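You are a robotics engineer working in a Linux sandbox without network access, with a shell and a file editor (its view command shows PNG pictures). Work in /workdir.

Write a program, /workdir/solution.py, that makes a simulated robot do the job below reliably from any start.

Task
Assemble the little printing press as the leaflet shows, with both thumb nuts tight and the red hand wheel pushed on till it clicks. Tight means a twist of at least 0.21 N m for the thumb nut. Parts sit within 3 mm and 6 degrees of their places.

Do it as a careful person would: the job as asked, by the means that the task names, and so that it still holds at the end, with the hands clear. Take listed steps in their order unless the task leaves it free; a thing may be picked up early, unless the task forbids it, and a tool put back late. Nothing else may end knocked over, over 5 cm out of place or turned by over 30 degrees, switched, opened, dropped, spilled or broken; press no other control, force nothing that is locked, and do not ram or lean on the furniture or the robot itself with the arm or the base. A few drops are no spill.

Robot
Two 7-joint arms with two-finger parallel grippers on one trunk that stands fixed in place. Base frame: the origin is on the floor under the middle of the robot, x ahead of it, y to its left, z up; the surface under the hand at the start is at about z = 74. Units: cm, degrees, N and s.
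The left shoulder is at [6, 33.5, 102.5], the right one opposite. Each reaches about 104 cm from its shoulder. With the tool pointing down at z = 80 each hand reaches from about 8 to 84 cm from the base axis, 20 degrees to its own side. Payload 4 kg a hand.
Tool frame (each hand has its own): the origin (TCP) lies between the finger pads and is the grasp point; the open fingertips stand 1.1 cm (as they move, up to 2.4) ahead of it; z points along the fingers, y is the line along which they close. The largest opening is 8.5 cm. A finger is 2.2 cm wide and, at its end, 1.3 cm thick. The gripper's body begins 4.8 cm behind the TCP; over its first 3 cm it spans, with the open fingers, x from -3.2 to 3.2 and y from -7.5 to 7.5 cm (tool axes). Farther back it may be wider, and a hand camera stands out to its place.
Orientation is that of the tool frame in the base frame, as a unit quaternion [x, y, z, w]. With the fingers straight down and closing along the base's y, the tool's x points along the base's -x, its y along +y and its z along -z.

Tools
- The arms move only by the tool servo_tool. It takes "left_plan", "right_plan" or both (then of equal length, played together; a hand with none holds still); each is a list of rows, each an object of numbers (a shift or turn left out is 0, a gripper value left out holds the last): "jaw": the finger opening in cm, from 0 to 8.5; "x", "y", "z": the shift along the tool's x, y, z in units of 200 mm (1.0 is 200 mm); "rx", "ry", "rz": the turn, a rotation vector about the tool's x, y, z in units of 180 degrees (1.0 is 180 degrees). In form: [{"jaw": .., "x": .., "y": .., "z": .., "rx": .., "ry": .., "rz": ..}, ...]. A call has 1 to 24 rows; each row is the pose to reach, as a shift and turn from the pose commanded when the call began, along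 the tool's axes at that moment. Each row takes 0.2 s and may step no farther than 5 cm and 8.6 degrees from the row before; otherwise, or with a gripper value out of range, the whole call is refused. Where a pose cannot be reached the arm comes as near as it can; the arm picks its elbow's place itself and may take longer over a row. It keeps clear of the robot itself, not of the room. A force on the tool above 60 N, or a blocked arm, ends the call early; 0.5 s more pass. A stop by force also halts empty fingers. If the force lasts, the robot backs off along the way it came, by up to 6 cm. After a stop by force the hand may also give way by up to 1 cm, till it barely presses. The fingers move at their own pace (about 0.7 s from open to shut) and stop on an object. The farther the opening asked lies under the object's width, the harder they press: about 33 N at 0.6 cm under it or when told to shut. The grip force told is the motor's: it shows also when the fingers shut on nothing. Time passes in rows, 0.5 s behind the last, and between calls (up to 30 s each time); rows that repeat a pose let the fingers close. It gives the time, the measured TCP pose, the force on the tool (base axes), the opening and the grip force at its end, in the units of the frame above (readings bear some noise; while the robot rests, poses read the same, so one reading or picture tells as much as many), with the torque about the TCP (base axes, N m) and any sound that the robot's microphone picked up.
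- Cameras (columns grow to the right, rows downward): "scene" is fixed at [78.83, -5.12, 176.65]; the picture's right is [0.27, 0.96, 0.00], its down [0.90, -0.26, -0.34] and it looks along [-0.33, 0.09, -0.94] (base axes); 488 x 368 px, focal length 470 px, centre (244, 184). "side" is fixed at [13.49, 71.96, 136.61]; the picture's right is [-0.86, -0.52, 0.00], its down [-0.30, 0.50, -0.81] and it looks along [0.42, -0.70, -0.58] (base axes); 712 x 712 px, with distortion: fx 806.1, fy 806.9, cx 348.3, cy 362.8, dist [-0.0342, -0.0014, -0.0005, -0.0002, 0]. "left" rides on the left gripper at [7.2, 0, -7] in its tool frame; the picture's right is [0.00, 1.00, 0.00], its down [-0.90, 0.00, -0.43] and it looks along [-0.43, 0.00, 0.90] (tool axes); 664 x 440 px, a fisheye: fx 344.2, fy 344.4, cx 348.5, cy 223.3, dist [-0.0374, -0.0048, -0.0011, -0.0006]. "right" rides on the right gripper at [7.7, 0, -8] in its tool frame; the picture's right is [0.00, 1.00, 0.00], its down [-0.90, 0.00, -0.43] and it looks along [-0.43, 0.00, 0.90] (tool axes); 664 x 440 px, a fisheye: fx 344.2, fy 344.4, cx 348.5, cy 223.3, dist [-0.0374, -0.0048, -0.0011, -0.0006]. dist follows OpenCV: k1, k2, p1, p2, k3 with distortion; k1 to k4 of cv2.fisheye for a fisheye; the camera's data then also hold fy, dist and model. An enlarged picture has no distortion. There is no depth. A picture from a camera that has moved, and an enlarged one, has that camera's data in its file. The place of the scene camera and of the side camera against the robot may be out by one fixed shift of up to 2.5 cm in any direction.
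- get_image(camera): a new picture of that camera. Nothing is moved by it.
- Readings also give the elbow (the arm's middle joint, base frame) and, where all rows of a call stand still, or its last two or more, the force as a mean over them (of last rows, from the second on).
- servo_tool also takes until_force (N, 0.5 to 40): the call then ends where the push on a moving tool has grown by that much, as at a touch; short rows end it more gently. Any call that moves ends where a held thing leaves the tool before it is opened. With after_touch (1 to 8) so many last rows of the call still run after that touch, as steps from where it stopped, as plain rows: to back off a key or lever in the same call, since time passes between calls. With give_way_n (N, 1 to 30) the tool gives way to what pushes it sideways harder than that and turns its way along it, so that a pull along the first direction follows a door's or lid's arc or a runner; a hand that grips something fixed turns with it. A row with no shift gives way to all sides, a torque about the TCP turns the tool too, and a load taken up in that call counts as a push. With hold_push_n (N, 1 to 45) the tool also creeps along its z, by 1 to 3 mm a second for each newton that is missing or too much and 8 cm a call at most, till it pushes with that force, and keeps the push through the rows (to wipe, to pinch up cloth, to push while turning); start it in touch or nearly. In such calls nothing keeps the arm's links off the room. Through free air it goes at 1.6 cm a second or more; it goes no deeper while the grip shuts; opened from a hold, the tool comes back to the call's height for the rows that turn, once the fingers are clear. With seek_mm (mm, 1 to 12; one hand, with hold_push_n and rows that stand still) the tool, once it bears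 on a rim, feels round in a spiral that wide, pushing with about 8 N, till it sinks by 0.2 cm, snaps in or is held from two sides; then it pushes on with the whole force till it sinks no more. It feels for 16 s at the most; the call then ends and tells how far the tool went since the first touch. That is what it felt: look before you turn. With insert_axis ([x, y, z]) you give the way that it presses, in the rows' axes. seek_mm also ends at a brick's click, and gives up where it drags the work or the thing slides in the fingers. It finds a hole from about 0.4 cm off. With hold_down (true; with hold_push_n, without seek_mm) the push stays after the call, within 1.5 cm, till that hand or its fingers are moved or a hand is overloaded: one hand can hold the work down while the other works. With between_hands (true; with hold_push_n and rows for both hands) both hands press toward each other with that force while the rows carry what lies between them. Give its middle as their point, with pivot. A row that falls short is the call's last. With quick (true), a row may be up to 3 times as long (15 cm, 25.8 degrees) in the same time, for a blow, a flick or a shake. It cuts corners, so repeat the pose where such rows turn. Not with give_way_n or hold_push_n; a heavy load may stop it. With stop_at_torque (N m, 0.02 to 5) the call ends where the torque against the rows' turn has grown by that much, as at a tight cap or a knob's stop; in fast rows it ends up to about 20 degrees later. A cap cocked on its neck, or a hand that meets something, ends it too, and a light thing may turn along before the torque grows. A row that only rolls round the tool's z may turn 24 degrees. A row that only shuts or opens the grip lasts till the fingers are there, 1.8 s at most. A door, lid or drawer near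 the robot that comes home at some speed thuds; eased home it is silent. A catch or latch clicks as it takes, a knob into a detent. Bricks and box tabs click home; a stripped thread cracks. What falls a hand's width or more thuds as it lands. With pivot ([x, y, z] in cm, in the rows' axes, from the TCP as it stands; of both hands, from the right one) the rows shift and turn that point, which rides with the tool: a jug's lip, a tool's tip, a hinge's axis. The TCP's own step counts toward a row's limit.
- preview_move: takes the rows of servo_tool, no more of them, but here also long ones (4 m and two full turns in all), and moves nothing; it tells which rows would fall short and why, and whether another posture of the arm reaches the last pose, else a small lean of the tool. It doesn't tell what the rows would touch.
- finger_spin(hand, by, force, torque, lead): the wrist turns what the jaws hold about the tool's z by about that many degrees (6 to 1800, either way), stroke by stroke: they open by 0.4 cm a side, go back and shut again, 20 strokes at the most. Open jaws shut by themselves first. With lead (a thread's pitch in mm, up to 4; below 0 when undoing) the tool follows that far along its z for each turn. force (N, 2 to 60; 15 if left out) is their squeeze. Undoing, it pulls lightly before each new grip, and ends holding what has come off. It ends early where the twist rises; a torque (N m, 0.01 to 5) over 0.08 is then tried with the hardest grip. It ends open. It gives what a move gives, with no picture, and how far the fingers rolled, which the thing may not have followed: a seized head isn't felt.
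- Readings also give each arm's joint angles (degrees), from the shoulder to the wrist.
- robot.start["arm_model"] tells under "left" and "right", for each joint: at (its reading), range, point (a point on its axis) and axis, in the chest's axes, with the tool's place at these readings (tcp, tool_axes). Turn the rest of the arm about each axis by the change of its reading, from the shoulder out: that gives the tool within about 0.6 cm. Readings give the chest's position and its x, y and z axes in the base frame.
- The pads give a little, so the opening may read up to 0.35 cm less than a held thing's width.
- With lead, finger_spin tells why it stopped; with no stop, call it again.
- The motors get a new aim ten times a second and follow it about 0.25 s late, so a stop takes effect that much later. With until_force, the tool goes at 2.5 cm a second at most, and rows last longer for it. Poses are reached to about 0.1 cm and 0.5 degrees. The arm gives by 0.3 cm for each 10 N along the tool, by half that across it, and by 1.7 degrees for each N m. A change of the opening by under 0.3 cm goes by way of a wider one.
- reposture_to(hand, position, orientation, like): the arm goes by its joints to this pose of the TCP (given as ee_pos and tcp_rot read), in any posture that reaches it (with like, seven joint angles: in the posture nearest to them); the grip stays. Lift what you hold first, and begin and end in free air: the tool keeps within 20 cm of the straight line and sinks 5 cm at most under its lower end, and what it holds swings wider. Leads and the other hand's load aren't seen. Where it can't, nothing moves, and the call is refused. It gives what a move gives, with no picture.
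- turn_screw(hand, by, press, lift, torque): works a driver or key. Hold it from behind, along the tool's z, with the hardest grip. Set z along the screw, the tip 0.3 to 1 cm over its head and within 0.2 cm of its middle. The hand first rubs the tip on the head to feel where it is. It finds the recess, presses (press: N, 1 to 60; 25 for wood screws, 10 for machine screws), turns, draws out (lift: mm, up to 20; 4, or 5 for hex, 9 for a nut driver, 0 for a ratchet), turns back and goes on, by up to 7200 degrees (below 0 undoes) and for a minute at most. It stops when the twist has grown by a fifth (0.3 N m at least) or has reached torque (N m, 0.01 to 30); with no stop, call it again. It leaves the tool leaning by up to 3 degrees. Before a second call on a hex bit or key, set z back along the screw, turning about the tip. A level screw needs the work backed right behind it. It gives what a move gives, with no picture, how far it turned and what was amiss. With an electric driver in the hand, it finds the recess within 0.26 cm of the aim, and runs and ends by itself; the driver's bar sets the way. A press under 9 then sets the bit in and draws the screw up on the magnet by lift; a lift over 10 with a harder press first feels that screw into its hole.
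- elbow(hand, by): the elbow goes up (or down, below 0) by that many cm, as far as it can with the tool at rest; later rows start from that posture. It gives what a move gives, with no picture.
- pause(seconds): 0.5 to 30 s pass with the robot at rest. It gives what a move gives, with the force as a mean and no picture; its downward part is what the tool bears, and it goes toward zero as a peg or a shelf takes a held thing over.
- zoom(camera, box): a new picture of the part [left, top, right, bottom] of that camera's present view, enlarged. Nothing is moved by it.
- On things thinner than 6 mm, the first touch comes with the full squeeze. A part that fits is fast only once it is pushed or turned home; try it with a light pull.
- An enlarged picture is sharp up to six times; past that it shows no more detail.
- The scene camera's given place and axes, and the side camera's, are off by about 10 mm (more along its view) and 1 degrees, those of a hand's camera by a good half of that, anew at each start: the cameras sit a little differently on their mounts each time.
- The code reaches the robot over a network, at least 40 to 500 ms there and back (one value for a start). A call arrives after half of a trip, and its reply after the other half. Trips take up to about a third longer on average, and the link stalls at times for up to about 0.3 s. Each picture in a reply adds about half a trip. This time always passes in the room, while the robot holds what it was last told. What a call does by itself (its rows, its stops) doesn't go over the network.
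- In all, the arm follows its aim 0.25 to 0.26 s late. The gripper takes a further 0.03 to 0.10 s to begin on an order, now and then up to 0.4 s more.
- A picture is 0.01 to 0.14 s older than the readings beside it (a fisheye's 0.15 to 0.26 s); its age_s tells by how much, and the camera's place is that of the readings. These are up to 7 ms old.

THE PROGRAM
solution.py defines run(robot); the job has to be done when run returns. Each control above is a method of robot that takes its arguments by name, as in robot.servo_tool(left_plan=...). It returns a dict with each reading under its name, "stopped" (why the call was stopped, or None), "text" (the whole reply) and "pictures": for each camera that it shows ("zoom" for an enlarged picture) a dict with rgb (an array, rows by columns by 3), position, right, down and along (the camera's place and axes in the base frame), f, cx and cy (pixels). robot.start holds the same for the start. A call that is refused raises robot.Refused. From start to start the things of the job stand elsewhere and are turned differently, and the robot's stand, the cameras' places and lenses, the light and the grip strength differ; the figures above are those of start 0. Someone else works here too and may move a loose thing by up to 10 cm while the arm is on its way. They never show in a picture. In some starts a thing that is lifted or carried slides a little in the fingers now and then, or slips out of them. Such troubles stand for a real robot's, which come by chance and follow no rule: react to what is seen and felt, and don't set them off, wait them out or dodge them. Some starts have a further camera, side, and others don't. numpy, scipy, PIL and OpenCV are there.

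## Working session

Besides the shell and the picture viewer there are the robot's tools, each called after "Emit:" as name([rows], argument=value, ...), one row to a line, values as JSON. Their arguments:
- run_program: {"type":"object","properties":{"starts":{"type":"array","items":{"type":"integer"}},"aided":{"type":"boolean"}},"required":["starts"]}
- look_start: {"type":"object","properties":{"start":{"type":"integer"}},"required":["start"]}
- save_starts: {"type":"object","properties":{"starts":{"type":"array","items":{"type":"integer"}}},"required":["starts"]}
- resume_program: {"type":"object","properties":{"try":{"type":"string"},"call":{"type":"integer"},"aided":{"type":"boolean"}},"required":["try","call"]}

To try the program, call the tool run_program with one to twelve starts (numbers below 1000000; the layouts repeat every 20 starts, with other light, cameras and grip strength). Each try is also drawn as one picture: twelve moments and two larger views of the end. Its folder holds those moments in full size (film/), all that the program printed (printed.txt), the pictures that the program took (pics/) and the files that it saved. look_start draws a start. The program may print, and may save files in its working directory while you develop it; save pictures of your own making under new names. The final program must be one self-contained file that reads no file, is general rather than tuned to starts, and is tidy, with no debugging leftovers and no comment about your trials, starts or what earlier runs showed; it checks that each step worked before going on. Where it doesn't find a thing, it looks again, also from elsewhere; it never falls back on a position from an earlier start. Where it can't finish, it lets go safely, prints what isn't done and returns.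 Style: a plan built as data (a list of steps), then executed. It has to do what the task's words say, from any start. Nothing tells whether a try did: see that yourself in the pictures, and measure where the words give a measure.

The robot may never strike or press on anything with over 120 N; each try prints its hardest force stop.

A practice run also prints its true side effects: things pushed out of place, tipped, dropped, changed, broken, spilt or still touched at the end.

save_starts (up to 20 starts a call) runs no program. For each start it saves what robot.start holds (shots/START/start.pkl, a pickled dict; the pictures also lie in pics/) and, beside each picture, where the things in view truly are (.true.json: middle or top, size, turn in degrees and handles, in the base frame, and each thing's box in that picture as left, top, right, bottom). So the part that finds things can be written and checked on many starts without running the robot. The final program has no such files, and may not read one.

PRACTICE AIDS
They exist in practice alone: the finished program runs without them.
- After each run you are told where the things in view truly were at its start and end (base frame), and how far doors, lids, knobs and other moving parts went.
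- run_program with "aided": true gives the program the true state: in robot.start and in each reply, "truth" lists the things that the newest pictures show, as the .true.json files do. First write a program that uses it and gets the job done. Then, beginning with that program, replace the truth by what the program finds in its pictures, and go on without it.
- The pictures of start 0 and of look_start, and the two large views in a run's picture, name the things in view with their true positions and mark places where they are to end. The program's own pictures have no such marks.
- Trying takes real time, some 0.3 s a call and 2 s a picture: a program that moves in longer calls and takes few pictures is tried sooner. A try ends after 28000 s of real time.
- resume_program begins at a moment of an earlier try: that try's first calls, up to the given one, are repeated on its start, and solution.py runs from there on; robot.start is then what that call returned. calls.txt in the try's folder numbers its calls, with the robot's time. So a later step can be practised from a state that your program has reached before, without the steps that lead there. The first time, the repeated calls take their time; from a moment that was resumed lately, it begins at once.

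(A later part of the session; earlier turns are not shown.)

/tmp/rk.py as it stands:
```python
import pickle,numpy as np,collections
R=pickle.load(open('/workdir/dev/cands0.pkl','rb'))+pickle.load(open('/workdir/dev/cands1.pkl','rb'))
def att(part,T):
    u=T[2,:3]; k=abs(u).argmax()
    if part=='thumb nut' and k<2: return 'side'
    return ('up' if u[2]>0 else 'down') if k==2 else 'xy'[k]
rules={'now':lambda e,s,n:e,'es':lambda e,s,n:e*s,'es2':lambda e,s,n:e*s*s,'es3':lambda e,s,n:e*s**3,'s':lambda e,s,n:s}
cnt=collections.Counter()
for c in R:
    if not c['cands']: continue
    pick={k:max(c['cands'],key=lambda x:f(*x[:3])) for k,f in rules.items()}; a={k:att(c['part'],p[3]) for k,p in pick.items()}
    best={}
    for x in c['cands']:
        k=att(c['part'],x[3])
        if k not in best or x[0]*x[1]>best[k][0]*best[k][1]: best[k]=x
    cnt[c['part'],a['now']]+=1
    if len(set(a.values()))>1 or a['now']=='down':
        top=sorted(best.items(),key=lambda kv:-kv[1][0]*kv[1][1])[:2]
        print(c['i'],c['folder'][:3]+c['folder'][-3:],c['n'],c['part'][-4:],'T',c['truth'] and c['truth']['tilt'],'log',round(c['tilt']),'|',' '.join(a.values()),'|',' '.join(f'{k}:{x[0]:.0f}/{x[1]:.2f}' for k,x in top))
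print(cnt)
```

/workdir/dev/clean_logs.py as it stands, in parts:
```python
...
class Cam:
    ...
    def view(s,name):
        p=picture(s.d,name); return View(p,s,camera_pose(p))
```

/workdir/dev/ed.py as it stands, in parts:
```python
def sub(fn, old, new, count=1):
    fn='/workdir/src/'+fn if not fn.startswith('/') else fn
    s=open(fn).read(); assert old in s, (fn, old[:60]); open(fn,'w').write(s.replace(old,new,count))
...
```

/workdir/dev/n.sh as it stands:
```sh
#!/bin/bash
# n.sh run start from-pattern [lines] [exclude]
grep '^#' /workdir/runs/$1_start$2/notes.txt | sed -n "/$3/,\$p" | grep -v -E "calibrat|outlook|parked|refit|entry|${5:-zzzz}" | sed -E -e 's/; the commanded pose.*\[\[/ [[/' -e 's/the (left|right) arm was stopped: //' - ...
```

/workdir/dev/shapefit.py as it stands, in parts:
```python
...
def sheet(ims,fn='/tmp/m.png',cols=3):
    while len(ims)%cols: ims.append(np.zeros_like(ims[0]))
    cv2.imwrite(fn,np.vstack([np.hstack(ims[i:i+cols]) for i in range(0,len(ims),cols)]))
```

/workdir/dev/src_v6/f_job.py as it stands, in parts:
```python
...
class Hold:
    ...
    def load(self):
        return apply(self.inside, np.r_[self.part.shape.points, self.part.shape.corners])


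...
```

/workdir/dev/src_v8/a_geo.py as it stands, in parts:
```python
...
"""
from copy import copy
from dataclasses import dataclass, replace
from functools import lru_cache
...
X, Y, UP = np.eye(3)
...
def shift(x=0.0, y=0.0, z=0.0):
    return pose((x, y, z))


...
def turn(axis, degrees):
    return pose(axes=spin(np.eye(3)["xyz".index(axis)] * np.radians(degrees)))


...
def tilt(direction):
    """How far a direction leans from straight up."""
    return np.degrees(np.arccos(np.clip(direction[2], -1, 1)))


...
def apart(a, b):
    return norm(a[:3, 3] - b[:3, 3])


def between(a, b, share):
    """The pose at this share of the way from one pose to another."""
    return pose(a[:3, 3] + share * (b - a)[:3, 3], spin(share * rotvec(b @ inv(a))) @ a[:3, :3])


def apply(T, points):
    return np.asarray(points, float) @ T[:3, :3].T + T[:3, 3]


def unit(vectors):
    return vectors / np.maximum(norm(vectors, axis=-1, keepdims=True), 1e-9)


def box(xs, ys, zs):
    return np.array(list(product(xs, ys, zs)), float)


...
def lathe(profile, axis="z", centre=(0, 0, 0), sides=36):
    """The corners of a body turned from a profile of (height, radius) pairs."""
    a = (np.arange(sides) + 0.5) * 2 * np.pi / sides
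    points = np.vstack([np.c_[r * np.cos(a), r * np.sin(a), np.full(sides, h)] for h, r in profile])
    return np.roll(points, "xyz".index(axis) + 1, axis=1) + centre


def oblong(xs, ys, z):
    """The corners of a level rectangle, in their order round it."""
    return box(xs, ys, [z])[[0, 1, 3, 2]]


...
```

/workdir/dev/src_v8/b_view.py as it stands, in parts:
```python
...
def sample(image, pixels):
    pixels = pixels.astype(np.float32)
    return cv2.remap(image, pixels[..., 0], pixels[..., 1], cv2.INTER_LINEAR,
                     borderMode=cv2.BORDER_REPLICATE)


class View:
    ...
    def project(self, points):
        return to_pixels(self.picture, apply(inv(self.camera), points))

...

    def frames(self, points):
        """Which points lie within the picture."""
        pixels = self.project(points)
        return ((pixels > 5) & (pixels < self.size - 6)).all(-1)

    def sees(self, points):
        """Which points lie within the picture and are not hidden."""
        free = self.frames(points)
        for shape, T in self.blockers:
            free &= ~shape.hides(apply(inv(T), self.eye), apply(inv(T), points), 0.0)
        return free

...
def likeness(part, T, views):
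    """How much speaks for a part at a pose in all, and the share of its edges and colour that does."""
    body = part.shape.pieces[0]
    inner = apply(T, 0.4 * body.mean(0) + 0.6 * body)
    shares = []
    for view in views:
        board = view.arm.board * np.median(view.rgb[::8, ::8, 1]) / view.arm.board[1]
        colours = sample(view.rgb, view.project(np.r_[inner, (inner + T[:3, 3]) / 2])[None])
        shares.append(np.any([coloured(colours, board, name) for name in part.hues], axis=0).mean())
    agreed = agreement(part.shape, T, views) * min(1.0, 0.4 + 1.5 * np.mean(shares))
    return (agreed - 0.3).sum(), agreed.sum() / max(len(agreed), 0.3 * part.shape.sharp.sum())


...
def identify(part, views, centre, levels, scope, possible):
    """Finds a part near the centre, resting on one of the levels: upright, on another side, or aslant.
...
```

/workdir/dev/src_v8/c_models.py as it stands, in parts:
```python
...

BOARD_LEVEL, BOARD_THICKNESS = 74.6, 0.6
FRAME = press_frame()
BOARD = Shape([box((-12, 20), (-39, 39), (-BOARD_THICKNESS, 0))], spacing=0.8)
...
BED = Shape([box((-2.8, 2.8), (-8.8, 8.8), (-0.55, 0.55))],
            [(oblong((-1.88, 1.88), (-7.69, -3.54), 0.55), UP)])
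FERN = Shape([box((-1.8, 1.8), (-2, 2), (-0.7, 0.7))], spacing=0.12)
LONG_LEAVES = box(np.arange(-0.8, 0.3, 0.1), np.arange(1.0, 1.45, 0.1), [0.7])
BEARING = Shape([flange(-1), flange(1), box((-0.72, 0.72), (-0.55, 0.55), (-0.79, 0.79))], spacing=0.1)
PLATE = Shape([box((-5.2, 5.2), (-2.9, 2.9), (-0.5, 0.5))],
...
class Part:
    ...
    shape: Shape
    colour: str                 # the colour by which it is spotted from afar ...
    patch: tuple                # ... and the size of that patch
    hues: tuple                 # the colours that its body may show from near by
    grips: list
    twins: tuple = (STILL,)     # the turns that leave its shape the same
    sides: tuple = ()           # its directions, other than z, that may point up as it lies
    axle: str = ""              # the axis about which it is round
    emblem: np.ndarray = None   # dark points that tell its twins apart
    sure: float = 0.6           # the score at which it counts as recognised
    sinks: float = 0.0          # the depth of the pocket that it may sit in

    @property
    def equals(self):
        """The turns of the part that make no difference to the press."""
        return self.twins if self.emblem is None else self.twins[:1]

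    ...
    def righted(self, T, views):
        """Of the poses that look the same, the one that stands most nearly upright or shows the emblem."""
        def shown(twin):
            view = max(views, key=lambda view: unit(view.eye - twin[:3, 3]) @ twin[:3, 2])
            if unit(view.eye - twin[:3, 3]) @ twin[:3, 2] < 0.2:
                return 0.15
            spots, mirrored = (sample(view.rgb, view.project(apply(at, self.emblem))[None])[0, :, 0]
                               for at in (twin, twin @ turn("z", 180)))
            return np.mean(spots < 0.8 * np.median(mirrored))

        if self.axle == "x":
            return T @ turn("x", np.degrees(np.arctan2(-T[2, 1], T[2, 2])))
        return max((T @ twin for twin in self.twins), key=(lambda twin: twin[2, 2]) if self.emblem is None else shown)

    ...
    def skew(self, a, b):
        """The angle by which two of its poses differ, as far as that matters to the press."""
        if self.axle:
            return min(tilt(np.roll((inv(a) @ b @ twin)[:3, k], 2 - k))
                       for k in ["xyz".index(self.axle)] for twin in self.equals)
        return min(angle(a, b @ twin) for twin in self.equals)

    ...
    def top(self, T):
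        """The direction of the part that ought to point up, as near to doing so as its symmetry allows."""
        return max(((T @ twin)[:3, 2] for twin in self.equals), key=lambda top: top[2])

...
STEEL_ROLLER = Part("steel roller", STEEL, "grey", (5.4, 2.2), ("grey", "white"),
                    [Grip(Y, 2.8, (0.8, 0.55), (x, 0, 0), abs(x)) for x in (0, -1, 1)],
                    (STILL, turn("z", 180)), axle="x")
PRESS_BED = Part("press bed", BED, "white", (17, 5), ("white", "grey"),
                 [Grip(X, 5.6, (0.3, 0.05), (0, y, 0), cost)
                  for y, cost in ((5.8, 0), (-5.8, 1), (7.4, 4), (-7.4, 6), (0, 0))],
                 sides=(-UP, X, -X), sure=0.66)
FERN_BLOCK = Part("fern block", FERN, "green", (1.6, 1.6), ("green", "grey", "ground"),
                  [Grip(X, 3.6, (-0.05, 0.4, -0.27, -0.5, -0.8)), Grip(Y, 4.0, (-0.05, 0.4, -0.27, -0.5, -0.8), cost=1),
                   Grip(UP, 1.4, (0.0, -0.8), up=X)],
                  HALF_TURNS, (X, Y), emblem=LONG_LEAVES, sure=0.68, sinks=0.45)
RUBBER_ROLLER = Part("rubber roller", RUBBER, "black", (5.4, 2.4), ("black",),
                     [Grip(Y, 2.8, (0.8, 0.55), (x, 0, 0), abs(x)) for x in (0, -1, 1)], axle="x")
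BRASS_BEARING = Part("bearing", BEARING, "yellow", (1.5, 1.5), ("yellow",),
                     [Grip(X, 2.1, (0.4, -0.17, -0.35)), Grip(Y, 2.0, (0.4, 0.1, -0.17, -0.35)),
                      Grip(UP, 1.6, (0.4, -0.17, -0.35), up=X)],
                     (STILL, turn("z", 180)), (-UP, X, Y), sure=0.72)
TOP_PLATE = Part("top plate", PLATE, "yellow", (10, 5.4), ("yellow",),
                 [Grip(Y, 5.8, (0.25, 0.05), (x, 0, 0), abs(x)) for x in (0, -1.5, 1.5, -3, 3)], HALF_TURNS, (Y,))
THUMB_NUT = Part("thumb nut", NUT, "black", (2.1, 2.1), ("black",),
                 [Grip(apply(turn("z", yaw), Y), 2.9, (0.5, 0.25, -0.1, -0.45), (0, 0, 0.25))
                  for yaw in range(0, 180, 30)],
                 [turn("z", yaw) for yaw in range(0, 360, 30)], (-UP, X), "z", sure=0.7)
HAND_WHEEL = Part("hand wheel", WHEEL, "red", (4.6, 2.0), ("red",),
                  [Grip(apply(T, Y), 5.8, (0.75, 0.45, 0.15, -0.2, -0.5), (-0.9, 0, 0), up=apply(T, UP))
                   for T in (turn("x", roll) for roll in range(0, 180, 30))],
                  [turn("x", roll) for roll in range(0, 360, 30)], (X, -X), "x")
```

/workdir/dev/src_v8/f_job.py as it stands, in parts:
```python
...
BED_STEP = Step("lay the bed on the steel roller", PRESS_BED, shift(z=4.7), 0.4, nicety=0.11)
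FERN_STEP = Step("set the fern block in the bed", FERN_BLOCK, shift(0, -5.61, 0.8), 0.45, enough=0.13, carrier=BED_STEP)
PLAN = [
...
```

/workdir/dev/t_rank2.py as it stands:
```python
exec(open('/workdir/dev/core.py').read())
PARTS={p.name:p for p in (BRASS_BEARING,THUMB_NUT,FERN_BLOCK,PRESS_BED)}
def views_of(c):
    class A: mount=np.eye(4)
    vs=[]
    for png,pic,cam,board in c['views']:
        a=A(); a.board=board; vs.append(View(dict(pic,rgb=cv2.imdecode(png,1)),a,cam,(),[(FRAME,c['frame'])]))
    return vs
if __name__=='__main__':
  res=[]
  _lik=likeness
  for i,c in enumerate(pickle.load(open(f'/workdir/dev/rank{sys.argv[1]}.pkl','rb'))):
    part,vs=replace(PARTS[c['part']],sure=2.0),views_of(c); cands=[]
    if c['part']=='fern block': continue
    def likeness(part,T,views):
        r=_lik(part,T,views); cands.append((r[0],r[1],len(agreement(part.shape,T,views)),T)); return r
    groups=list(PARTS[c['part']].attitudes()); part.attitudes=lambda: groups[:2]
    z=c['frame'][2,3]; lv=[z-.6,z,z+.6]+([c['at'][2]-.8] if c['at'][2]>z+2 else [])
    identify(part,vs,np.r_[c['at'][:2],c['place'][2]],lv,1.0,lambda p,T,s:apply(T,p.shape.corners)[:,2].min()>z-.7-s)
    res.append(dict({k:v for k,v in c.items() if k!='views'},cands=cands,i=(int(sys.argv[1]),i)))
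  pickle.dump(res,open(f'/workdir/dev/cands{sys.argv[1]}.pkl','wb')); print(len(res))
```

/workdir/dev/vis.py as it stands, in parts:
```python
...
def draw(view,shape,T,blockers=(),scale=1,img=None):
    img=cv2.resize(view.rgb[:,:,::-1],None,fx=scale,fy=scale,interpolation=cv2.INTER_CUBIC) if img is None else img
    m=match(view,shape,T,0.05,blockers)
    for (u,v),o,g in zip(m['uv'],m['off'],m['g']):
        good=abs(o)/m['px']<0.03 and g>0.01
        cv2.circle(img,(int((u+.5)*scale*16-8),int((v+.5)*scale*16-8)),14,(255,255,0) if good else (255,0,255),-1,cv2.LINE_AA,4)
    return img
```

View /tmp/m.png

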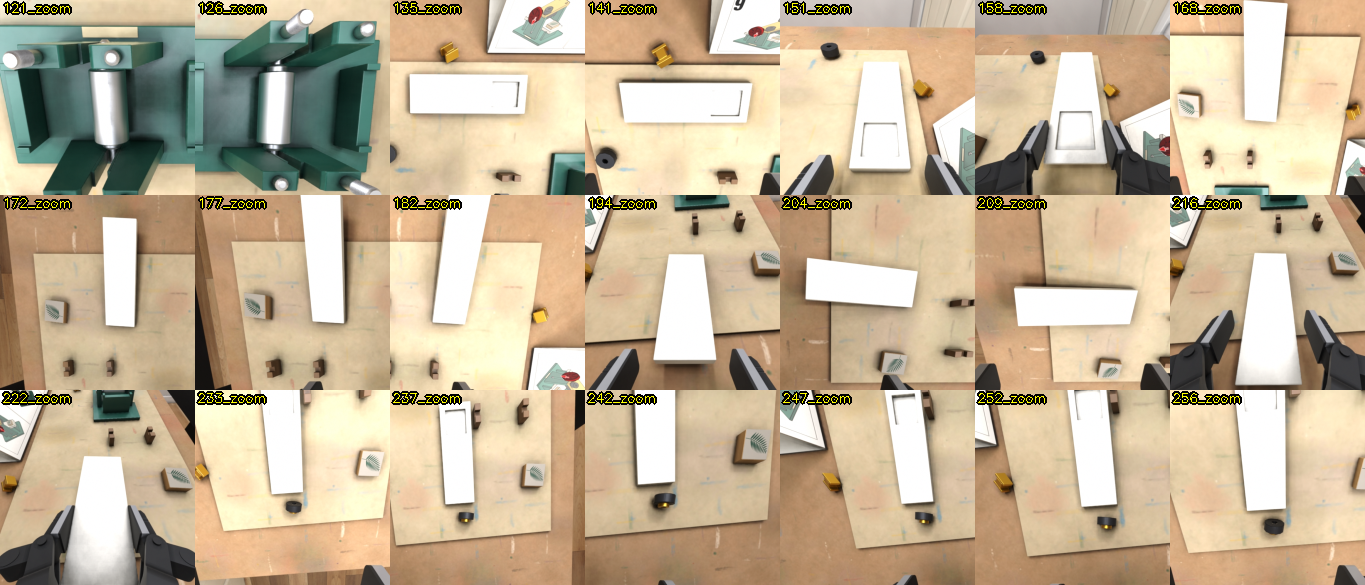

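```bash
cd /workdir; sed -e "s/if not m or float(m\[7\])<0.42 or m\[2\] not in .*/if not m or float(m[7])<0.40 or m[2]!='press bed': continue/" -e "/n%3/d" -e "s/rank{sys/bed{sys/" dev/t_rank.py > dev/t_bed.py; (python3 dev/t_bed.py 0 > /tmp/r0.txt 2>&1 & python3 dev/t_bed.py 1 > /tmp/r1.txt 2>&1; wait); tail -qn1 /tmp/r0.txt /tmp/r1.txt
cat > /tmp/bed2.py <<'EOF'
__name__='x'; exec(open('/workdir/dev/t_rank2.py').read())
C=pickle.load(open('/workdir/dev/bed0.pkl','rb'))+pickle.load(open('/workdir/dev/bed1.pkl','rb'))
C=C[int(sys.argv[1])::2]
for c in C:
    vs=views_of(c); z=c['frame'][2,3]; lv=[z-.6,z,z+.6]+([c['at'][2]-.55] if c['at'][2]>z+1.3 else [])
    c['T'],c['s']=identify(replace(PRESS_BED,sure=min(.66,c['score']-.06)),vs,np.r_[c['at'][:2],c['place'][2]],lv,1.0,lambda p,T,s:apply(T,p.shape.corners)[:,2].min()>z-.7-s)
pickle.dump(C,open(f'/workdir/dev/bedT{sys.argv[1]}.pkl','wb'))
EOF
time (python3 /tmp/bed2.py 0 & python3 /tmp/bed2.py 1; wait); rm dev/bed0.pkl dev/bed1.pkl
```

```text
023_start242 36
023_start258 39Traceback (most recent call last):
  File "/tmp/bed2.py", line 1, in <module>
    __name__='x'; exec(open('/workdir/dev/t_rank2.py').read())
                  ~~~~^^^^^^^^^^^^^^^^^^^^^^^^^^^^^^^^^^^^^^^^
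  File "<string>", line 1, in <module>
  File "<string>", line 4, in <module>
  File "/workdir/src/d_arm.py", line 61, in <module>
    @dataclass
     ^^^^^^^^^
    return wrap(cls)
    return _process_class(cls, init, repr, eq, order, unsafe_hash,
                          frozen, match_args, kw_only, slots,
                          weakref_slot)
    and _is_type(type, cls, dataclasses, dataclasses.KW_ONLY,
        ~~~~~~~~^^^^^^^^^^^^^^^^^^^^^^^^^^^^^^^^^^^^^^^^^^^^^
                 _is_kw_only))):
                 ^^^^^^^^^^^^
    ns = sys.modules.get(cls.__module__).__dict__
         ^^^^^^^^^^^^^^^^^^^^^^^^^^^^^^^^^^^^^^^^
AttributeError: 'NoneType' object has no attribute '__dict__'. Did you mean: '__dir__'?
Traceback (most recent call last):
  File "/tmp/bed2.py", line 1, in <module>
    __name__='x'; exec(open('/workdir/dev/t_rank2.py').read())
                  ~~~~^^^^^^^^^^^^^^^^^^^^^^^^^^^^^^^^^^^^^^^^
  File "<string>", line 1, in <module>
  File "<string>", line 4, in <module>
  File "/workdir/src/d_arm.py", line 61, in <module>
    @dataclass
     ^^^^^^^^^
AttributeError: 'NoneType' object has no attribute '__dict__'. Did you mean: '__dir__'?

real	0m1.721s
user	0m2.635s
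sys	0m0.314s
```

```bash
cd /workdir; sed -i "s/^if __name__=='__main__':/if sys.argv[0].endswith('t_rank2.py'):/" dev/t_rank2.py; sed -i "s/^__name__='x'; //" /tmp/bed2.py; (python3 dev/t_bed.py 0 > /tmp/r0.txt 2>&1 & python3 dev/t_bed.py 1 > /tmp/r1.txt 2>&1; wait); time (python3 /tmp/bed2.py 0 2>&1 | tail -3 & python3 /tmp/bed2.py 1 2>&1 | tail -3; wait); ls -la dev/bed*
```

```text
-rw-r--r-- 1 agent agent 33560143 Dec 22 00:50 dev/bed0.pkl
-rw-r--r-- 1 agent agent 37028432 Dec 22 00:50 dev/bed1.pkl
-rw-r--r-- 1 agent agent 35559111 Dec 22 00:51 dev/bedT0.pkl
-rw-r--r-- 1 agent agent 35047764 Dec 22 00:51 dev/bedT1.pkl
real	1m12.305s
user	2m16.688s
sys	0m1.137s
```

```bash
cd /workdir; rm dev/bed0.pkl dev/bed1.pkl; cat > /tmp/bed3.py <<'EOF'
exec(open('/workdir/dev/t_rank2.py').read())
C=pickle.load(open('/workdir/dev/bedT0.pkl','rb'))+pickle.load(open('/workdir/dev/bedT1.pkl','rb'))
ims=[];lab=[]
for c in C:
    vs=views_of(c); T=c['T']; F=T if T[2,2]>0 else T@turn('y',180)
    g=np.dstack(np.meshgrid(np.arange(-3.2,3.2,.08),np.arange(-9.2,9.2,.08),[.55],indexing='xy')).reshape(-1,3)
    x,y=np.meshgrid(np.arange(-3.2,3.2,.1),np.arange(-9.2,9.2,.1)); P=np.dstack([x,y,0*x+.55])
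    im=np.hstack([sample(v.rgb,v.project(apply(F,P))) for v in vs])[:,:,::-1].clip(0,255).astype(np.uint8).copy()
    cv2.putText(im,f"{c['folder'][-3:]} {c['n']}",(2,92),0,.45,(0,0,255),1); cv2.putText(im,f"t{tilt(T[:3,2]):.0f} {c['s']:.2f}",(2,108),0,.45,(255,0,0),1); ims.append(im)
while len(ims)%11: ims.append(0*ims[0])
cv2.imwrite('/tmp/m.png',np.vstack([np.hstack(ims[i:i+11]) for i in range(0,len(ims),11)]))
EOF
python3 /tmp/bed3.py
```

```text
(no output)
```

View /tmp/m.png

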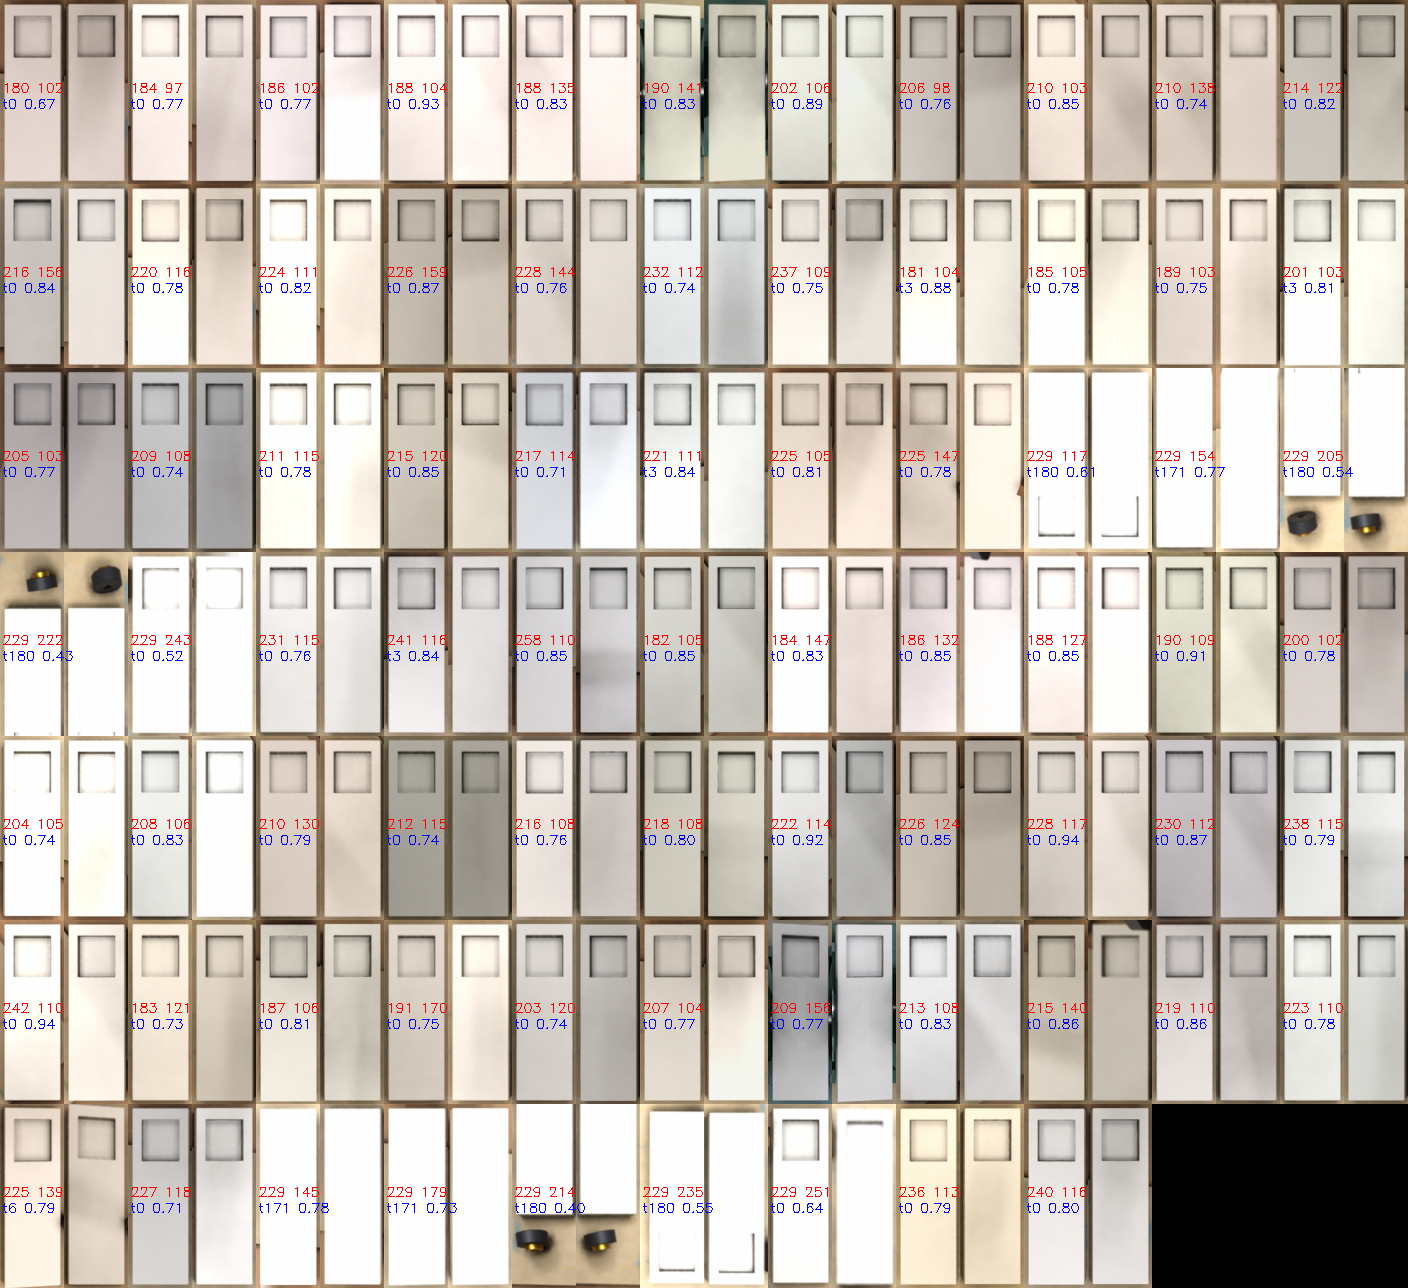

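```bash
cd /workdir; cat > /tmp/bed4.py <<'EOF'
exec(open('/workdir/dev/t_rank2.py').read())
C=pickle.load(open('/workdir/dev/bedT0.pkl','rb'))+pickle.load(open('/workdir/dev/bedT1.pkl','rb'))
rim=lathe([(0,1.0)],sides=40); rim=rim/abs(rim).max(1,keepdims=True)*(1.88,2.07,0)
RIM=rim[:,None]*np.linspace(0.65,1.2,12)[:,None]+(0,-5.61,0.55)
rows=[]
for c in C:
    vs=views_of(c); T=c['T']; F=T if T[2,2]>0 else T@turn('y',180); r=[]
    vs.sort(key=lambda v:-unit(v.eye-F[:3,3])@F[:3,2])
    for E in (F,F@turn('z',180)):
        for v in vs:
            s=sample(v.rgb,v.project(apply(E,RIM)))[...,0]; d=s.min(1)/s[:,[0,-1]].min(1)
            r.append([np.mean(d<t) for t in (.97,.94,.9)])
    r=np.array(r).reshape(2,2,3); r=r[np.argsort(-r.sum((1,2)))]
    rows.append((c['folder'][-3:],c['n'],r))
for f,n,r in rows:
    if f=='229' or r[0].min()<.45 or r[1].max()>.05: print(f,n,'pocket',r[0].round(2).tolist(),'blank',r[1].round(2).tolist())
EOF
python3 /tmp/bed4.py
```

```text
229 117 pocket [[0.55, 0.55, 0.52], [0.52, 0.52, 0.52]] blank [[0.0, 0.0, 0.0], [0.0, 0.0, 0.0]]
229 154 pocket [[0.0, 0.0, 0.0], [0.0, 0.0, 0.0]] blank [[0.0, 0.0, 0.0], [0.0, 0.0, 0.0]]
229 205 pocket [[0.4, 0.38, 0.38], [0.48, 0.45, 0.45]] blank [[0.0, 0.0, 0.0], [0.0, 0.0, 0.0]]
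229 222 pocket [[0.42, 0.4, 0.4], [0.5, 0.48, 0.42]] blank [[0.0, 0.0, 0.0], [0.0, 0.0, 0.0]]
229 243 pocket [[0.6, 0.57, 0.55], [0.8, 0.6, 0.55]] blank [[0.0, 0.0, 0.0], [0.0, 0.0, 0.0]]
229 145 pocket [[0.0, 0.0, 0.0], [0.0, 0.0, 0.0]] blank [[0.0, 0.0, 0.0], [0.0, 0.0, 0.0]]
229 179 pocket [[0.0, 0.0, 0.0], [0.0, 0.0, 0.0]] blank [[0.0, 0.0, 0.0], [0.0, 0.0, 0.0]]
229 214 pocket [[0.18, 0.18, 0.15], [0.1, 0.08, 0.08]] blank [[0.0, 0.0, 0.0], [0.0, 0.0, 0.0]]
229 235 pocket [[0.32, 0.3, 0.28], [0.55, 0.52, 0.5]] blank [[0.0, 0.0, 0.0], [0.0, 0.0, 0.0]]
229 251 pocket [[1.0, 1.0, 1.0], [0.32, 0.3, 0.3]] blank [[0.0, 0.0, 0.0], [0.0, 0.0, 0.0]]
```

```bash
cd /workdir; cat > /tmp/e3.py <<'EOF'
exec(open('/workdir/dev/ed.py').read())
B,C='b_view.py','c_models.py'
sub(B,'''    def frames(self, points):
''','''    def shades(self, points):
        """How bright the picture is at rows of points, in its red channel."""
        return sample(self.rgb, self.project(points))[..., 0]

    def frames(self, points):
''')
sub(B,'''    """How much speaks for a part at a pose in all, and the share of its edges and colour that does."""''',
'''    """How much speaks for a part at a pose in all, with the benefit of the doubt for standing upright,
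    and the share of its edges and colour that does."""''')
sub(B,'''    return (agreed - 0.3).sum(), agreed.sum() / max(len(agreed), 0.3 * part.shape.sharp.sum())
''','''    share = agreed.sum() / max(len(agreed), 0.3 * part.shape.sharp.sum())
    return (agreed - 0.3).sum() * share * (1.1 if tilt(part.top(T)) < 10 else 1.0), share
''')
sub(C,'''LONG_LEAVES = box(np.arange(-0.8, 0.3, 0.1), np.arange(1.0, 1.45, 0.1), [0.7])
''','')
sub(C,'''BOARD_LEVEL, BOARD_THICKNESS = 74.6, 0.6
''','''def long_leaves(view, T):
    """How much of the spot where the fern's longest leaves belong is darker than the spot opposite."""
    leaves = box(np.arange(-0.8, 0.3, 0.1), np.arange(1.0, 1.45, 0.1), [0.7])[None]
    spots, mirrored = (view.shades(apply(at, leaves)) for at in (T, T @ turn("z", 180)))
    return np.mean(spots < 0.8 * np.median(mirrored))


def pocket_rim(view, T):
    """How much of the rim of the bed's pocket shows as a dark line; glare may wash out part of it."""
    circle = lathe([(0, 1)], sides=40)
    rim = circle / abs(circle).max(1, keepdims=True) * (1.88, 2.07, 0)
    crossings = apply(T, rim[:, None] * np.linspace(0.65, 1.2, 12)[:, None] + (0, POCKET_Y, 0.55))
    shades = view.shades(crossings)
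    dark = shades.min(1) < 0.94 * shades[:, [0, -1]].min(1)
    return np.where(view.sees(crossings[:, 0]) & view.sees(crossings[:, -1]), dark, UNSEEN).mean()


BOARD_LEVEL, BOARD_THICKNESS, POCKET_Y = 74.6, 0.6, -5.61
UNSEEN = 0.15                   # the share of an emblem that is taken to show where it cannot be seen
''')
sub(C,'[(oblong((-1.88, 1.88), (-7.69, -3.54), 0.55), UP)])','[(oblong((-1.88, 1.88), (POCKET_Y - 2.07, POCKET_Y + 2.07), 0.55), UP)])')
sub(C,"    emblem: np.ndarray = None   # dark points that tell its twins apart","    emblem: Callable = None     # measures, for a view and a pose, a mark on top that tells its twins apart")
sub('a_geo.py','from copy import copy\n','from collections.abc import Callable\nfrom copy import copy\n')
between(C,'''            if unit(view.eye - twin[:3, 3]) @ twin[:3, 2] < 0.2:''','''        if self.axle == "x":
            return T @ turn("x", np.degrees''','''            return self.emblem(view, twin) if unit(view.eye - twin[:3, 3]) @ twin[:3, 2] > 0.2 else UNSEEN

''')
sub(C,'sides=(-UP, X, -X), sure=0.66)','HALF_TURNS, (X,), emblem=pocket_rim, sure=0.66)')
sub(C,'emblem=LONG_LEAVES','emblem=long_leaves')
sub('f_job.py','shift(0, -5.61, 0.8)','shift(0, POCKET_Y, 0.8)')
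EOF
python3 /tmp/e3.py; grep -n 'twins\|\.equals' src/*.py | cut -c1-170
cat > /tmp/rk2.py <<'EOF'
exec(open('/tmp/rk.py').read().split('rules=')[0])
for c in R:
    if not c['cands'] or c['part']=='press bed': continue
    old=max(c['cands'],key=lambda x:x[0]); sc=lambda x:x[0]*x[1]*(1.1 if x[3][2,2]>.985 else 1)
    new=max(c['cands'],key=sc); other=max([x for x in c['cands'] if att(c['part'],x[3])!=att(c['part'],new[3])] or [new],key=sc)
    if att(c['part'],old[3])!=att(c['part'],new[3]) or (sc(other)>.88*sc(new) and other is not new): print(c['folder'][:3]+c['folder'][-3:],c['n'],c['part'],'truth',c['truth'] and c['truth']['tilt'],'log',c['tilt'],att(c['part'],old[3]),'->',att(c['part'],new[3]),round(new[1],2),'runner-up',att(c['part'],other[3]),round(sc(other)/sc(new),2))
EOF
python3 /tmp/rk2.py
```

```text
src/b_view.py:379:    ups = [T[:3, :3] @ apply(twin, side) for twin in part.twins for side in (UP, *part.sides)]
src/c_models.py:118:    twins: tuple = (STILL,)     # the turns that leave its shape the same
src/c_models.py:121:    emblem: Callable = None     # measures, for a view and a pose, a mark on top that tells its twins apart
src/c_models.py:128:        return self.twins if self.emblem is None else self.twins[:1]
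src/c_models.py:142:               and all(tuple(up.round(3)) >= tuple(apply(T, up).round(3)) for T in self.twins)]
src/c_models.py:148:        half = any(apply(T, up) @ up > 0.999 for T in self.twins[1:])
src/c_models.py:159:        return max((T @ twin for twin in self.twins), key=(lambda twin: twin[2, 2]) if self.emblem is None else shown)
src/c_models.py:169:        return min((seat @ twin for twin in self.equals), key=lambda twin: angle(twin, T))
src/c_models.py:175:                       for k in ["xyz".index(self.axle)] for twin in self.equals)
src/c_models.py:176:        return min(angle(a, b @ twin) for twin in self.equals)
src/c_models.py:187:        return max(((T @ twin)[:3, 2] for twin in self.equals), key=lambda top: top[2])
src/c_models.py:196:        flats = np.unique([apply(twin, up).round(6) for twin in self.twins for up in (UP, *self.sides)], axis=0)
src/c_models.py:200:        fingers, tops = apply(hand, hand_points(width)), np.array(self.equals)[:, :3, 2]
src/f_job.py:112:        for seat in sorted(self.seat(step) @ np.array(step.part.equals), key=lean):
014188 259 bearing truth 38 log 38.98 down -> down 0.56 runner-up up 0.88
017202 223 bearing truth None log 178.06 down -> up 0.73 runner-up down 0.91
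017208 228 bearing truth None log 39.19 down -> down 0.55 runner-up up 0.9
023237 292 bearing truth 0 log 180.0 down -> up 0.78 runner-up down 0.81
023242 263 bearing truth 0 log 180.0 down -> up 0.72 runner-up down 0.87
014181 399 bearing truth 0 log 178.07 down -> up 0.75 runner-up down 0.9
014189 229 bearing truth 0 log 179.85 down -> up 0.65 runner-up down 0.95
014189 370 bearing truth 33 log 33.31 down -> up 0.54 runner-up down 0.9
014191 339 bearing truth 0 log 86.16 up -> up 0.43 runner-up x 0.9
014191 466 bearing truth 180 log 177.77 down -> down 0.76 runner-up up 0.94
```

```bash
cd /workdir; sed -e "s/if not m or float(m\[7\])<0.42 or m\[2\] not in .*/if not m or float(m[7])<0.45 or (m[2] not in ('press bed','fern block') and float(m[6])<5 and not (m[2] in ('hand wheel','rubber roller') and int(m[1])%3==0)): continue/" -e "/n%3: continue/d" -e "s/rank{sys/reg{sys/" dev/t_rank.py > dev/t_reg.py; (python3 dev/t_reg.py 0 > /tmp/r0.txt 2>&1 & python3 dev/t_reg.py 1 > /tmp/r1.txt 2>&1; wait); tail -qn1 /tmp/r0.txt /tmp/r1.txt; rm dev/rank?.pkl dev/bedT?.pkl
cat > dev/t_reg2.py <<'EOF'
# t_reg2.py source-folder out : identify() on the regression set
import sys
exec(open('/workdir/dev/core.py').read().replace('/workdir/src/',sys.argv[1]+'/'))
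exec('def views_of'+open('/workdir/dev/t_rank2.py').read().split('def views_of')[1].split('if sys.argv')[0])
PARTS={p.name:p for p in (BRASS_BEARING,THUMB_NUT,FERN_BLOCK,PRESS_BED,HAND_WHEEL,TOP_PLATE,RUBBER_ROLLER,STEEL_ROLLER)}
out=[]
for k in (0,1):
  for c in pickle.load(open(f'/workdir/dev/reg{k}.pkl','rb')):
    vs=views_of(c); z=c['frame'][2,3]; part=PARTS[c['part']]; lv=[z-.6,z,z+.6]+([z+1.2,c['at'][2]-1.0] if c['at'][2]>z+1.8 else [])
    T,s=identify(part,vs,np.r_[c['at'][:2],c['place'][2]],lv,1.0,lambda p,T,s:apply(T,p.shape.corners)[:,2].min()>z-.7-s)
    out.append(dict({k:v for k,v in c.items() if k!='views'},T=T,s=s))
pickle.dump(out,open(sys.argv[2],'wb'))
EOF
(python3 dev/t_reg2.py /workdir/dev/src_v8 /tmp/old.pkl > /tmp/o.txt 2>&1 & python3 dev/t_reg2.py /workdir/src /tmp/new.pkl > /tmp/n.txt 2>&1; wait); tail -qn3 /tmp/o.txt /tmp/n.txt; ls /tmp/old.pkl /tmp/new.pkl
```

```text
023_start242 149
023_start258 129
Still running in the background as job /tmp/bash_jobs.1000/27b110f7c793 (pid 6281).
```

```bash
cd /workdir; cat /tmp/o.txt /tmp/n.txt; cat > /tmp/cmp.py <<'EOF'
exec(open('/workdir/dev/core.py').read())
PARTS={p.name:p for p in (BRASS_BEARING,THUMB_NUT,FERN_BLOCK,PRESS_BED,HAND_WHEEL,TOP_PLATE,RUBBER_ROLLER,STEEL_ROLLER)}
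O,N=pickle.load(open('/tmp/old.pkl','rb')),pickle.load(open('/tmp/new.pkl','rb')); print(len(O))
for o,n in zip(O,N):
    p=PARTS[o['part']]; sk=p.skew(o['T'],n['T'])
    if sk>6 or apart(o['T'],n['T'])>.2:
        t=o['truth']; print(o['folder'][:3]+o['folder'][-3:],o['n'],o['part'],'truth',t and (t['centre'],t['tilt']),'| old',o['T'][:3,3].round(1),round(tilt(o['T'][:3,2])),round(o['s'],2),'| new',n['T'][:3,3].round(1),round(tilt(n['T'][:3,2])),round(n['s'],2),'skew',round(sk))
EOF
python3 /tmp/cmp.py
```

```text
278
017202 223 bearing truth None | old [58.8  0.6 75.4] 180 0.69 | new [58.8  0.6 75.4] 0 0.73 skew 180
023237 292 bearing truth ([57.2, 40.2, 74.8], 0) | old [57.2 40.2 74.9] 180 0.69 | new [57.2 40.2 74.8] 0 0.77 skew 180
023242 263 bearing truth ([58.8, 0.6, 75.4], 0) | old [58.8  0.6 75.4] 180 0.68 | new [58.8  0.6 75.4] 0 0.72 skew 180
014181 399 bearing truth ([53.9, -5.1, 75.4], 0) | old [53.9 -5.  75.5] 180 0.71 | new [53.9 -5.  75.5] 0 0.75 skew 180
014189 229 bearing truth ([56.5, -3.8, 75.4], 0) | old [56.5 -3.8 75.6] 180 0.63 | new [56.5 -3.8 75.5] 0 0.65 skew 180
021225 139 press bed truth None | old [51.1 22.1 74.8] 6 0.79 | new [51.2 22.2 75.2] 0 0.72 skew 6
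021229 117 press bed truth None | old [60.1 29.  75.2] 180 0.61 | new [60.1 29.  75.2] 0 0.61 skew 180
021229 145 press bed truth None | old [50.1 39.2 76.7] 171 0.78 | new [50.1 39.2 76.7] 171 0.78 skew 180
021229 154 press bed truth None | old [50.1 39.1 76.7] 171 0.77 | new [50.1 39.1 76.7] 171 0.77 skew 180
021229 179 press bed truth None | old [50.  39.2 76.6] 171 0.73 | new [50.  39.2 76.6] 171 0.73 skew 180
021229 205 press bed truth None | old [51.3 31.8 75.4] 180 0.58 | new [51.4 33.3 75.4] 0 0.54 skew 180
```

```bash
cd /workdir; dev/n.sh 021 225 '^#139' 6; cat > /tmp/one.py <<'EOF'
exec(open('/workdir/dev/t_rank2.py').read())
c=next(c for k in (0,1) for c in pickle.load(open(f'/workdir/dev/reg{k}.pkl','rb')) if c['folder']=='021_start225' and c['n']==139)
_l=likeness
def likeness(p,T,v):
    r=_l(p,T,v); print(T[:3,3].round(2),round(tilt(T[:3,2]),1),T[:3,1].round(1),np.round(r,2)); return r
vs=views_of(c); z=c['frame'][2,3]; print(z,c['at'],c['place'])
T,s=identify(PRESS_BED,vs,np.r_[c['at'][:2],c['place'][2]],[z-.6,z,z+.6],1.0,lambda p,T,s:apply(T,p.shape.corners)[:,2].min()>z-.7-s)
print(T[:3,3],tilt(T[:3,2])); sheet([draw(v,BED,T) for v in vs],cols=2,size=600)
EOF
python3 /tmp/one.py
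```

```text
#139 264s examined press bed [53.55 24.04 75.46] [51.16 22.24 75.17] -111.52 0 0.73 left
#147 274s examined press bed [51.16 22.24 75.17] [51.2 22.24 75.12] -111.52 0 0.78 left
#147 274s grasps 24 [2 2 5 5 7 7 7 7]
#147 274s grasp left [45.81 24.37 77.06] 158.48 0 5.6 7 True 2
#153 286s again [-0 -0.01 -0] 0.65
#156 291s shut [0.05 -0.04 -0.01] 5.58 [0 0.1 -0.8]
74.60052974506343 [51.16 22.24 75.17] [53.55 24.04 75.46]
[51.12 22.11 74.71] 7.1 [-0.9  0.4  0. ] [146.15   0.62]
[51.12 22.13 74.76] 5.9 [-0.9  0.4  0. ] [251.14   0.69]
[51.35 22.04 74.76] 5.9 [-0.9  0.4  0. ] [233.46   0.67]
[51.12 22.13 74.76] 6.0 [-0.9  0.4  0. ] [253.07   0.69]
[51.77 22.19 76.  ] 2.0 [-0.9  0.3 -0. ] [0.91 0.3 ]
[51.13 22.14 74.8 ] 5.1 [-0.9  0.4  0. ] [216.39   0.65]
[51.12 22.13 74.76] 6.0 [-0.9  0.4  0. ] [250.81   0.69]
[51.8  22.1  75.42] 7.7 [-0.9  0.3 -0.1] [36.47  0.4 ]
[51.17 22.23 75.16] 0.5 [-0.9  0.4  0. ] [143.92   0.57]
[51.17 22.23 75.16] 179.5 [ 0.9 -0.4 -0. ] [190.21   0.69]
[51.17 22.23 75.16] 179.5 [-0.9  0.4  0. ] [190.62   0.69]
[51.17 22.23 75.14] 0.6 [ 0.9 -0.4 -0. ] [290.56   0.72]
[51.16350565 22.23762936 75.1706232 ] 5.122641877509565e-06
```

View /tmp/m.png

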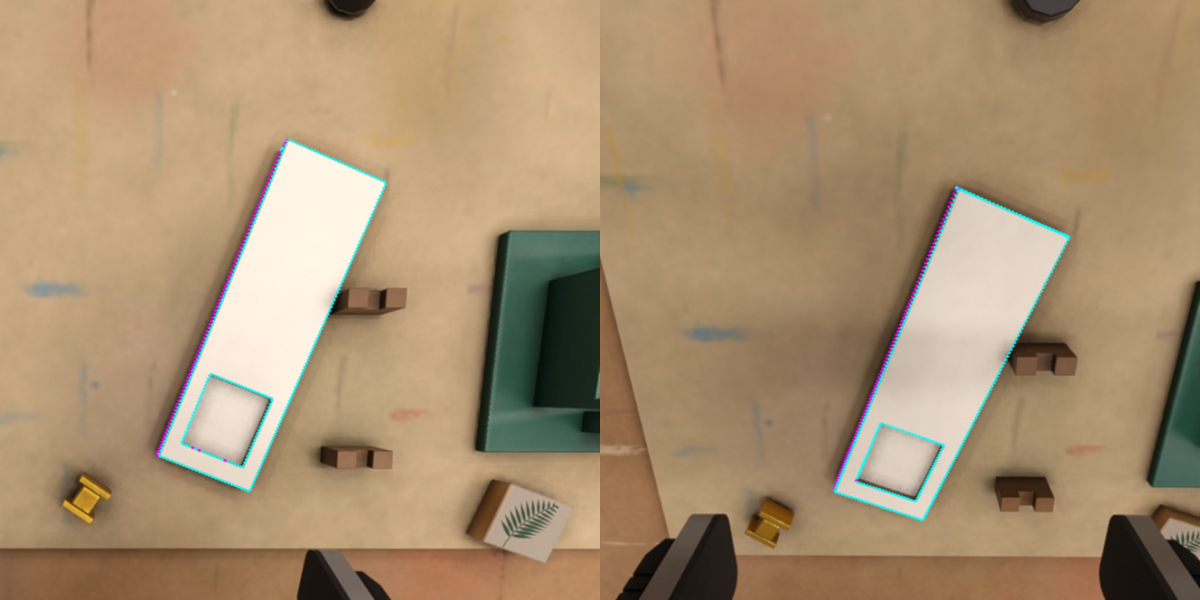

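```bash
cd /workdir; rm -f dev/reg?.pkl dev/cands?.pkl; ls shots | tr '\n' ' '
```

```text
0 1 10 11 12 13 14 15 16 17 18 19 2 3 4 5 6 7 8 9 
```

Emit:
save_starts(starts=[300,301,302,303,304,305,306,307,308,309,310,311,312,313,314,315,316,317,318,319])

```text
shots/300: start.pkl, pics/000_scene.true.json, pics/000_right.true.json, pics/000_left.true.json, pics/000_side.true.json
shots/301: start.pkl, pics/000_scene.true.json, pics/000_right.true.json, pics/000_left.true.json, pics/000_side.true.json
shots/302: start.pkl, pics/000_scene.true.json, pics/000_right.true.json, pics/000_left.true.json, pics/000_side.true.json
shots/303: start.pkl, pics/000_scene.true.json, pics/000_right.true.json, pics/000_left.true.json, pics/000_side.true.json
shots/304: start.pkl, pics/000_scene.true.json, pics/000_right.true.json, pics/000_left.true.json, pics/000_side.true.json
shots/305: start.pkl, pics/000_scene.true.json, pics/000_right.true.json, pics/000_left.true.json, pics/000_side.true.json
shots/306: start.pkl, pics/000_scene.true.json, pics/000_right.true.json, pics/000_left.true.json, pics/000_side.true.json
shots/307: start.pkl, pics/000_scene.true.json, pics/000_right.true.json, pics/000_left.true.json, pics/000_side.true.json
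shots/308: start.pkl, pics/000_scene.true.json, pics/000_right.true.json, pics/000_left.true.json, pics/000_side.true.json
shots/309: start.pkl, pics/000_scene.true.json, pics/000_right.true.json, pics/000_left.true.json, pics/000_side.true.json
shots/310: start.pkl, pics/000_scene.true.json, pics/000_right.true.json, pics/000_left.true.json, pics/000_side.true.json
shots/311: start.pkl, pics/000_scene.true.json, pics/000_right.true.json, pics/000_left.true.json, pics/000_side.true.json
shots/312: start.pkl, pics/000_scene.true.json, pics/000_right.true.json, pics/000_left.true.json, pics/000_side.true.json
shots/313: start.pkl, pics/000_scene.true.json, pics/000_right.true.json, pics/000_left.true.json, pics/000_side.true.json
shots/314: start.pkl, pics/000_scene.true.json, pics/000_right.true.json, pics/000_left.true.json, pics/000_side.true.json
shots/315: start.pkl, pics/000_scene.true.json, pics/000_right.true.json, pics/000_left.true.json, pics/000_side.true.json
shots/316: start.pkl, pics/000_scene.true.json, pics/000_right.true.json, pics/000_left.true.json, pics/000_side.true.json
shots/317: start.pkl, pics/000_scene.true.json, pics/000_right.true.json, pics/000_left.true.json, pics/000_side.true.json
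shots/318: start.pkl, pics/000_scene.true.json, pics/000_right.true.json, pics/000_left.true.json, pics/000_side.true.json
shots/319: start.pkl, pics/000_scene.true.json, pics/000_right.true.json, pics/000_left.true.json, pics/000_side.true.json
```

Emit:
save_starts(starts=[320,321,322,323,324,325,326,327,328,329,330,331,332,333,334,335,336,337,338,339])

```text
shots/320: start.pkl, pics/000_scene.true.json, pics/000_right.true.json, pics/000_left.true.json, pics/000_side.true.json
shots/321: start.pkl, pics/000_scene.true.json, pics/000_right.true.json, pics/000_left.true.json, pics/000_side.true.json
shots/322: start.pkl, pics/000_scene.true.json, pics/000_right.true.json, pics/000_left.true.json, pics/000_side.true.json
shots/323: start.pkl, pics/000_scene.true.json, pics/000_right.true.json, pics/000_left.true.json, pics/000_side.true.json
shots/324: start.pkl, pics/000_scene.true.json, pics/000_right.true.json, pics/000_left.true.json, pics/000_side.true.json
shots/325: start.pkl, pics/000_scene.true.json, pics/000_right.true.json, pics/000_left.true.json, pics/000_side.true.json
shots/326: start.pkl, pics/000_scene.true.json, pics/000_right.true.json, pics/000_left.true.json, pics/000_side.true.json
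shots/327: start.pkl, pics/000_scene.true.json, pics/000_right.true.json, pics/000_left.true.json, pics/000_side.true.json
shots/328: start.pkl, pics/000_scene.true.json, pics/000_right.true.json, pics/000_left.true.json, pics/000_side.true.json
shots/329: start.pkl, pics/000_scene.true.json, pics/000_right.true.json, pics/000_left.true.json, pics/000_side.true.json
shots/330: start.pkl, pics/000_scene.true.json, pics/000_right.true.json, pics/000_left.true.json, pics/000_side.true.json
shots/331: start.pkl, pics/000_scene.true.json, pics/000_right.true.json, pics/000_left.true.json, pics/000_side.true.json
shots/332: start.pkl, pics/000_scene.true.json, pics/000_right.true.json, pics/000_left.true.json, pics/000_side.true.json
shots/333: start.pkl, pics/000_scene.true.json, pics/000_right.true.json, pics/000_left.true.json, pics/000_side.true.json
shots/334: start.pkl, pics/000_scene.true.json, pics/000_right.true.json, pics/000_left.true.json, pics/000_side.true.json
shots/335: start.pkl, pics/000_scene.true.json, pics/000_right.true.json, pics/000_left.true.json, pics/000_side.true.json
shots/336: start.pkl, pics/000_scene.true.json, pics/000_right.true.json, pics/000_left.true.json, pics/000_side.true.json
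shots/337: start.pkl, pics/000_scene.true.json, pics/000_right.true.json, pics/000_left.true.json, pics/000_side.true.json
shots/338: start.pkl, pics/000_scene.true.json, pics/000_right.true.json, pics/000_left.true.json, pics/000_side.true.json
shots/339: start.pkl, pics/000_scene.true.json, pics/000_right.true.json, pics/000_left.true.json, pics/000_side.true.json
```

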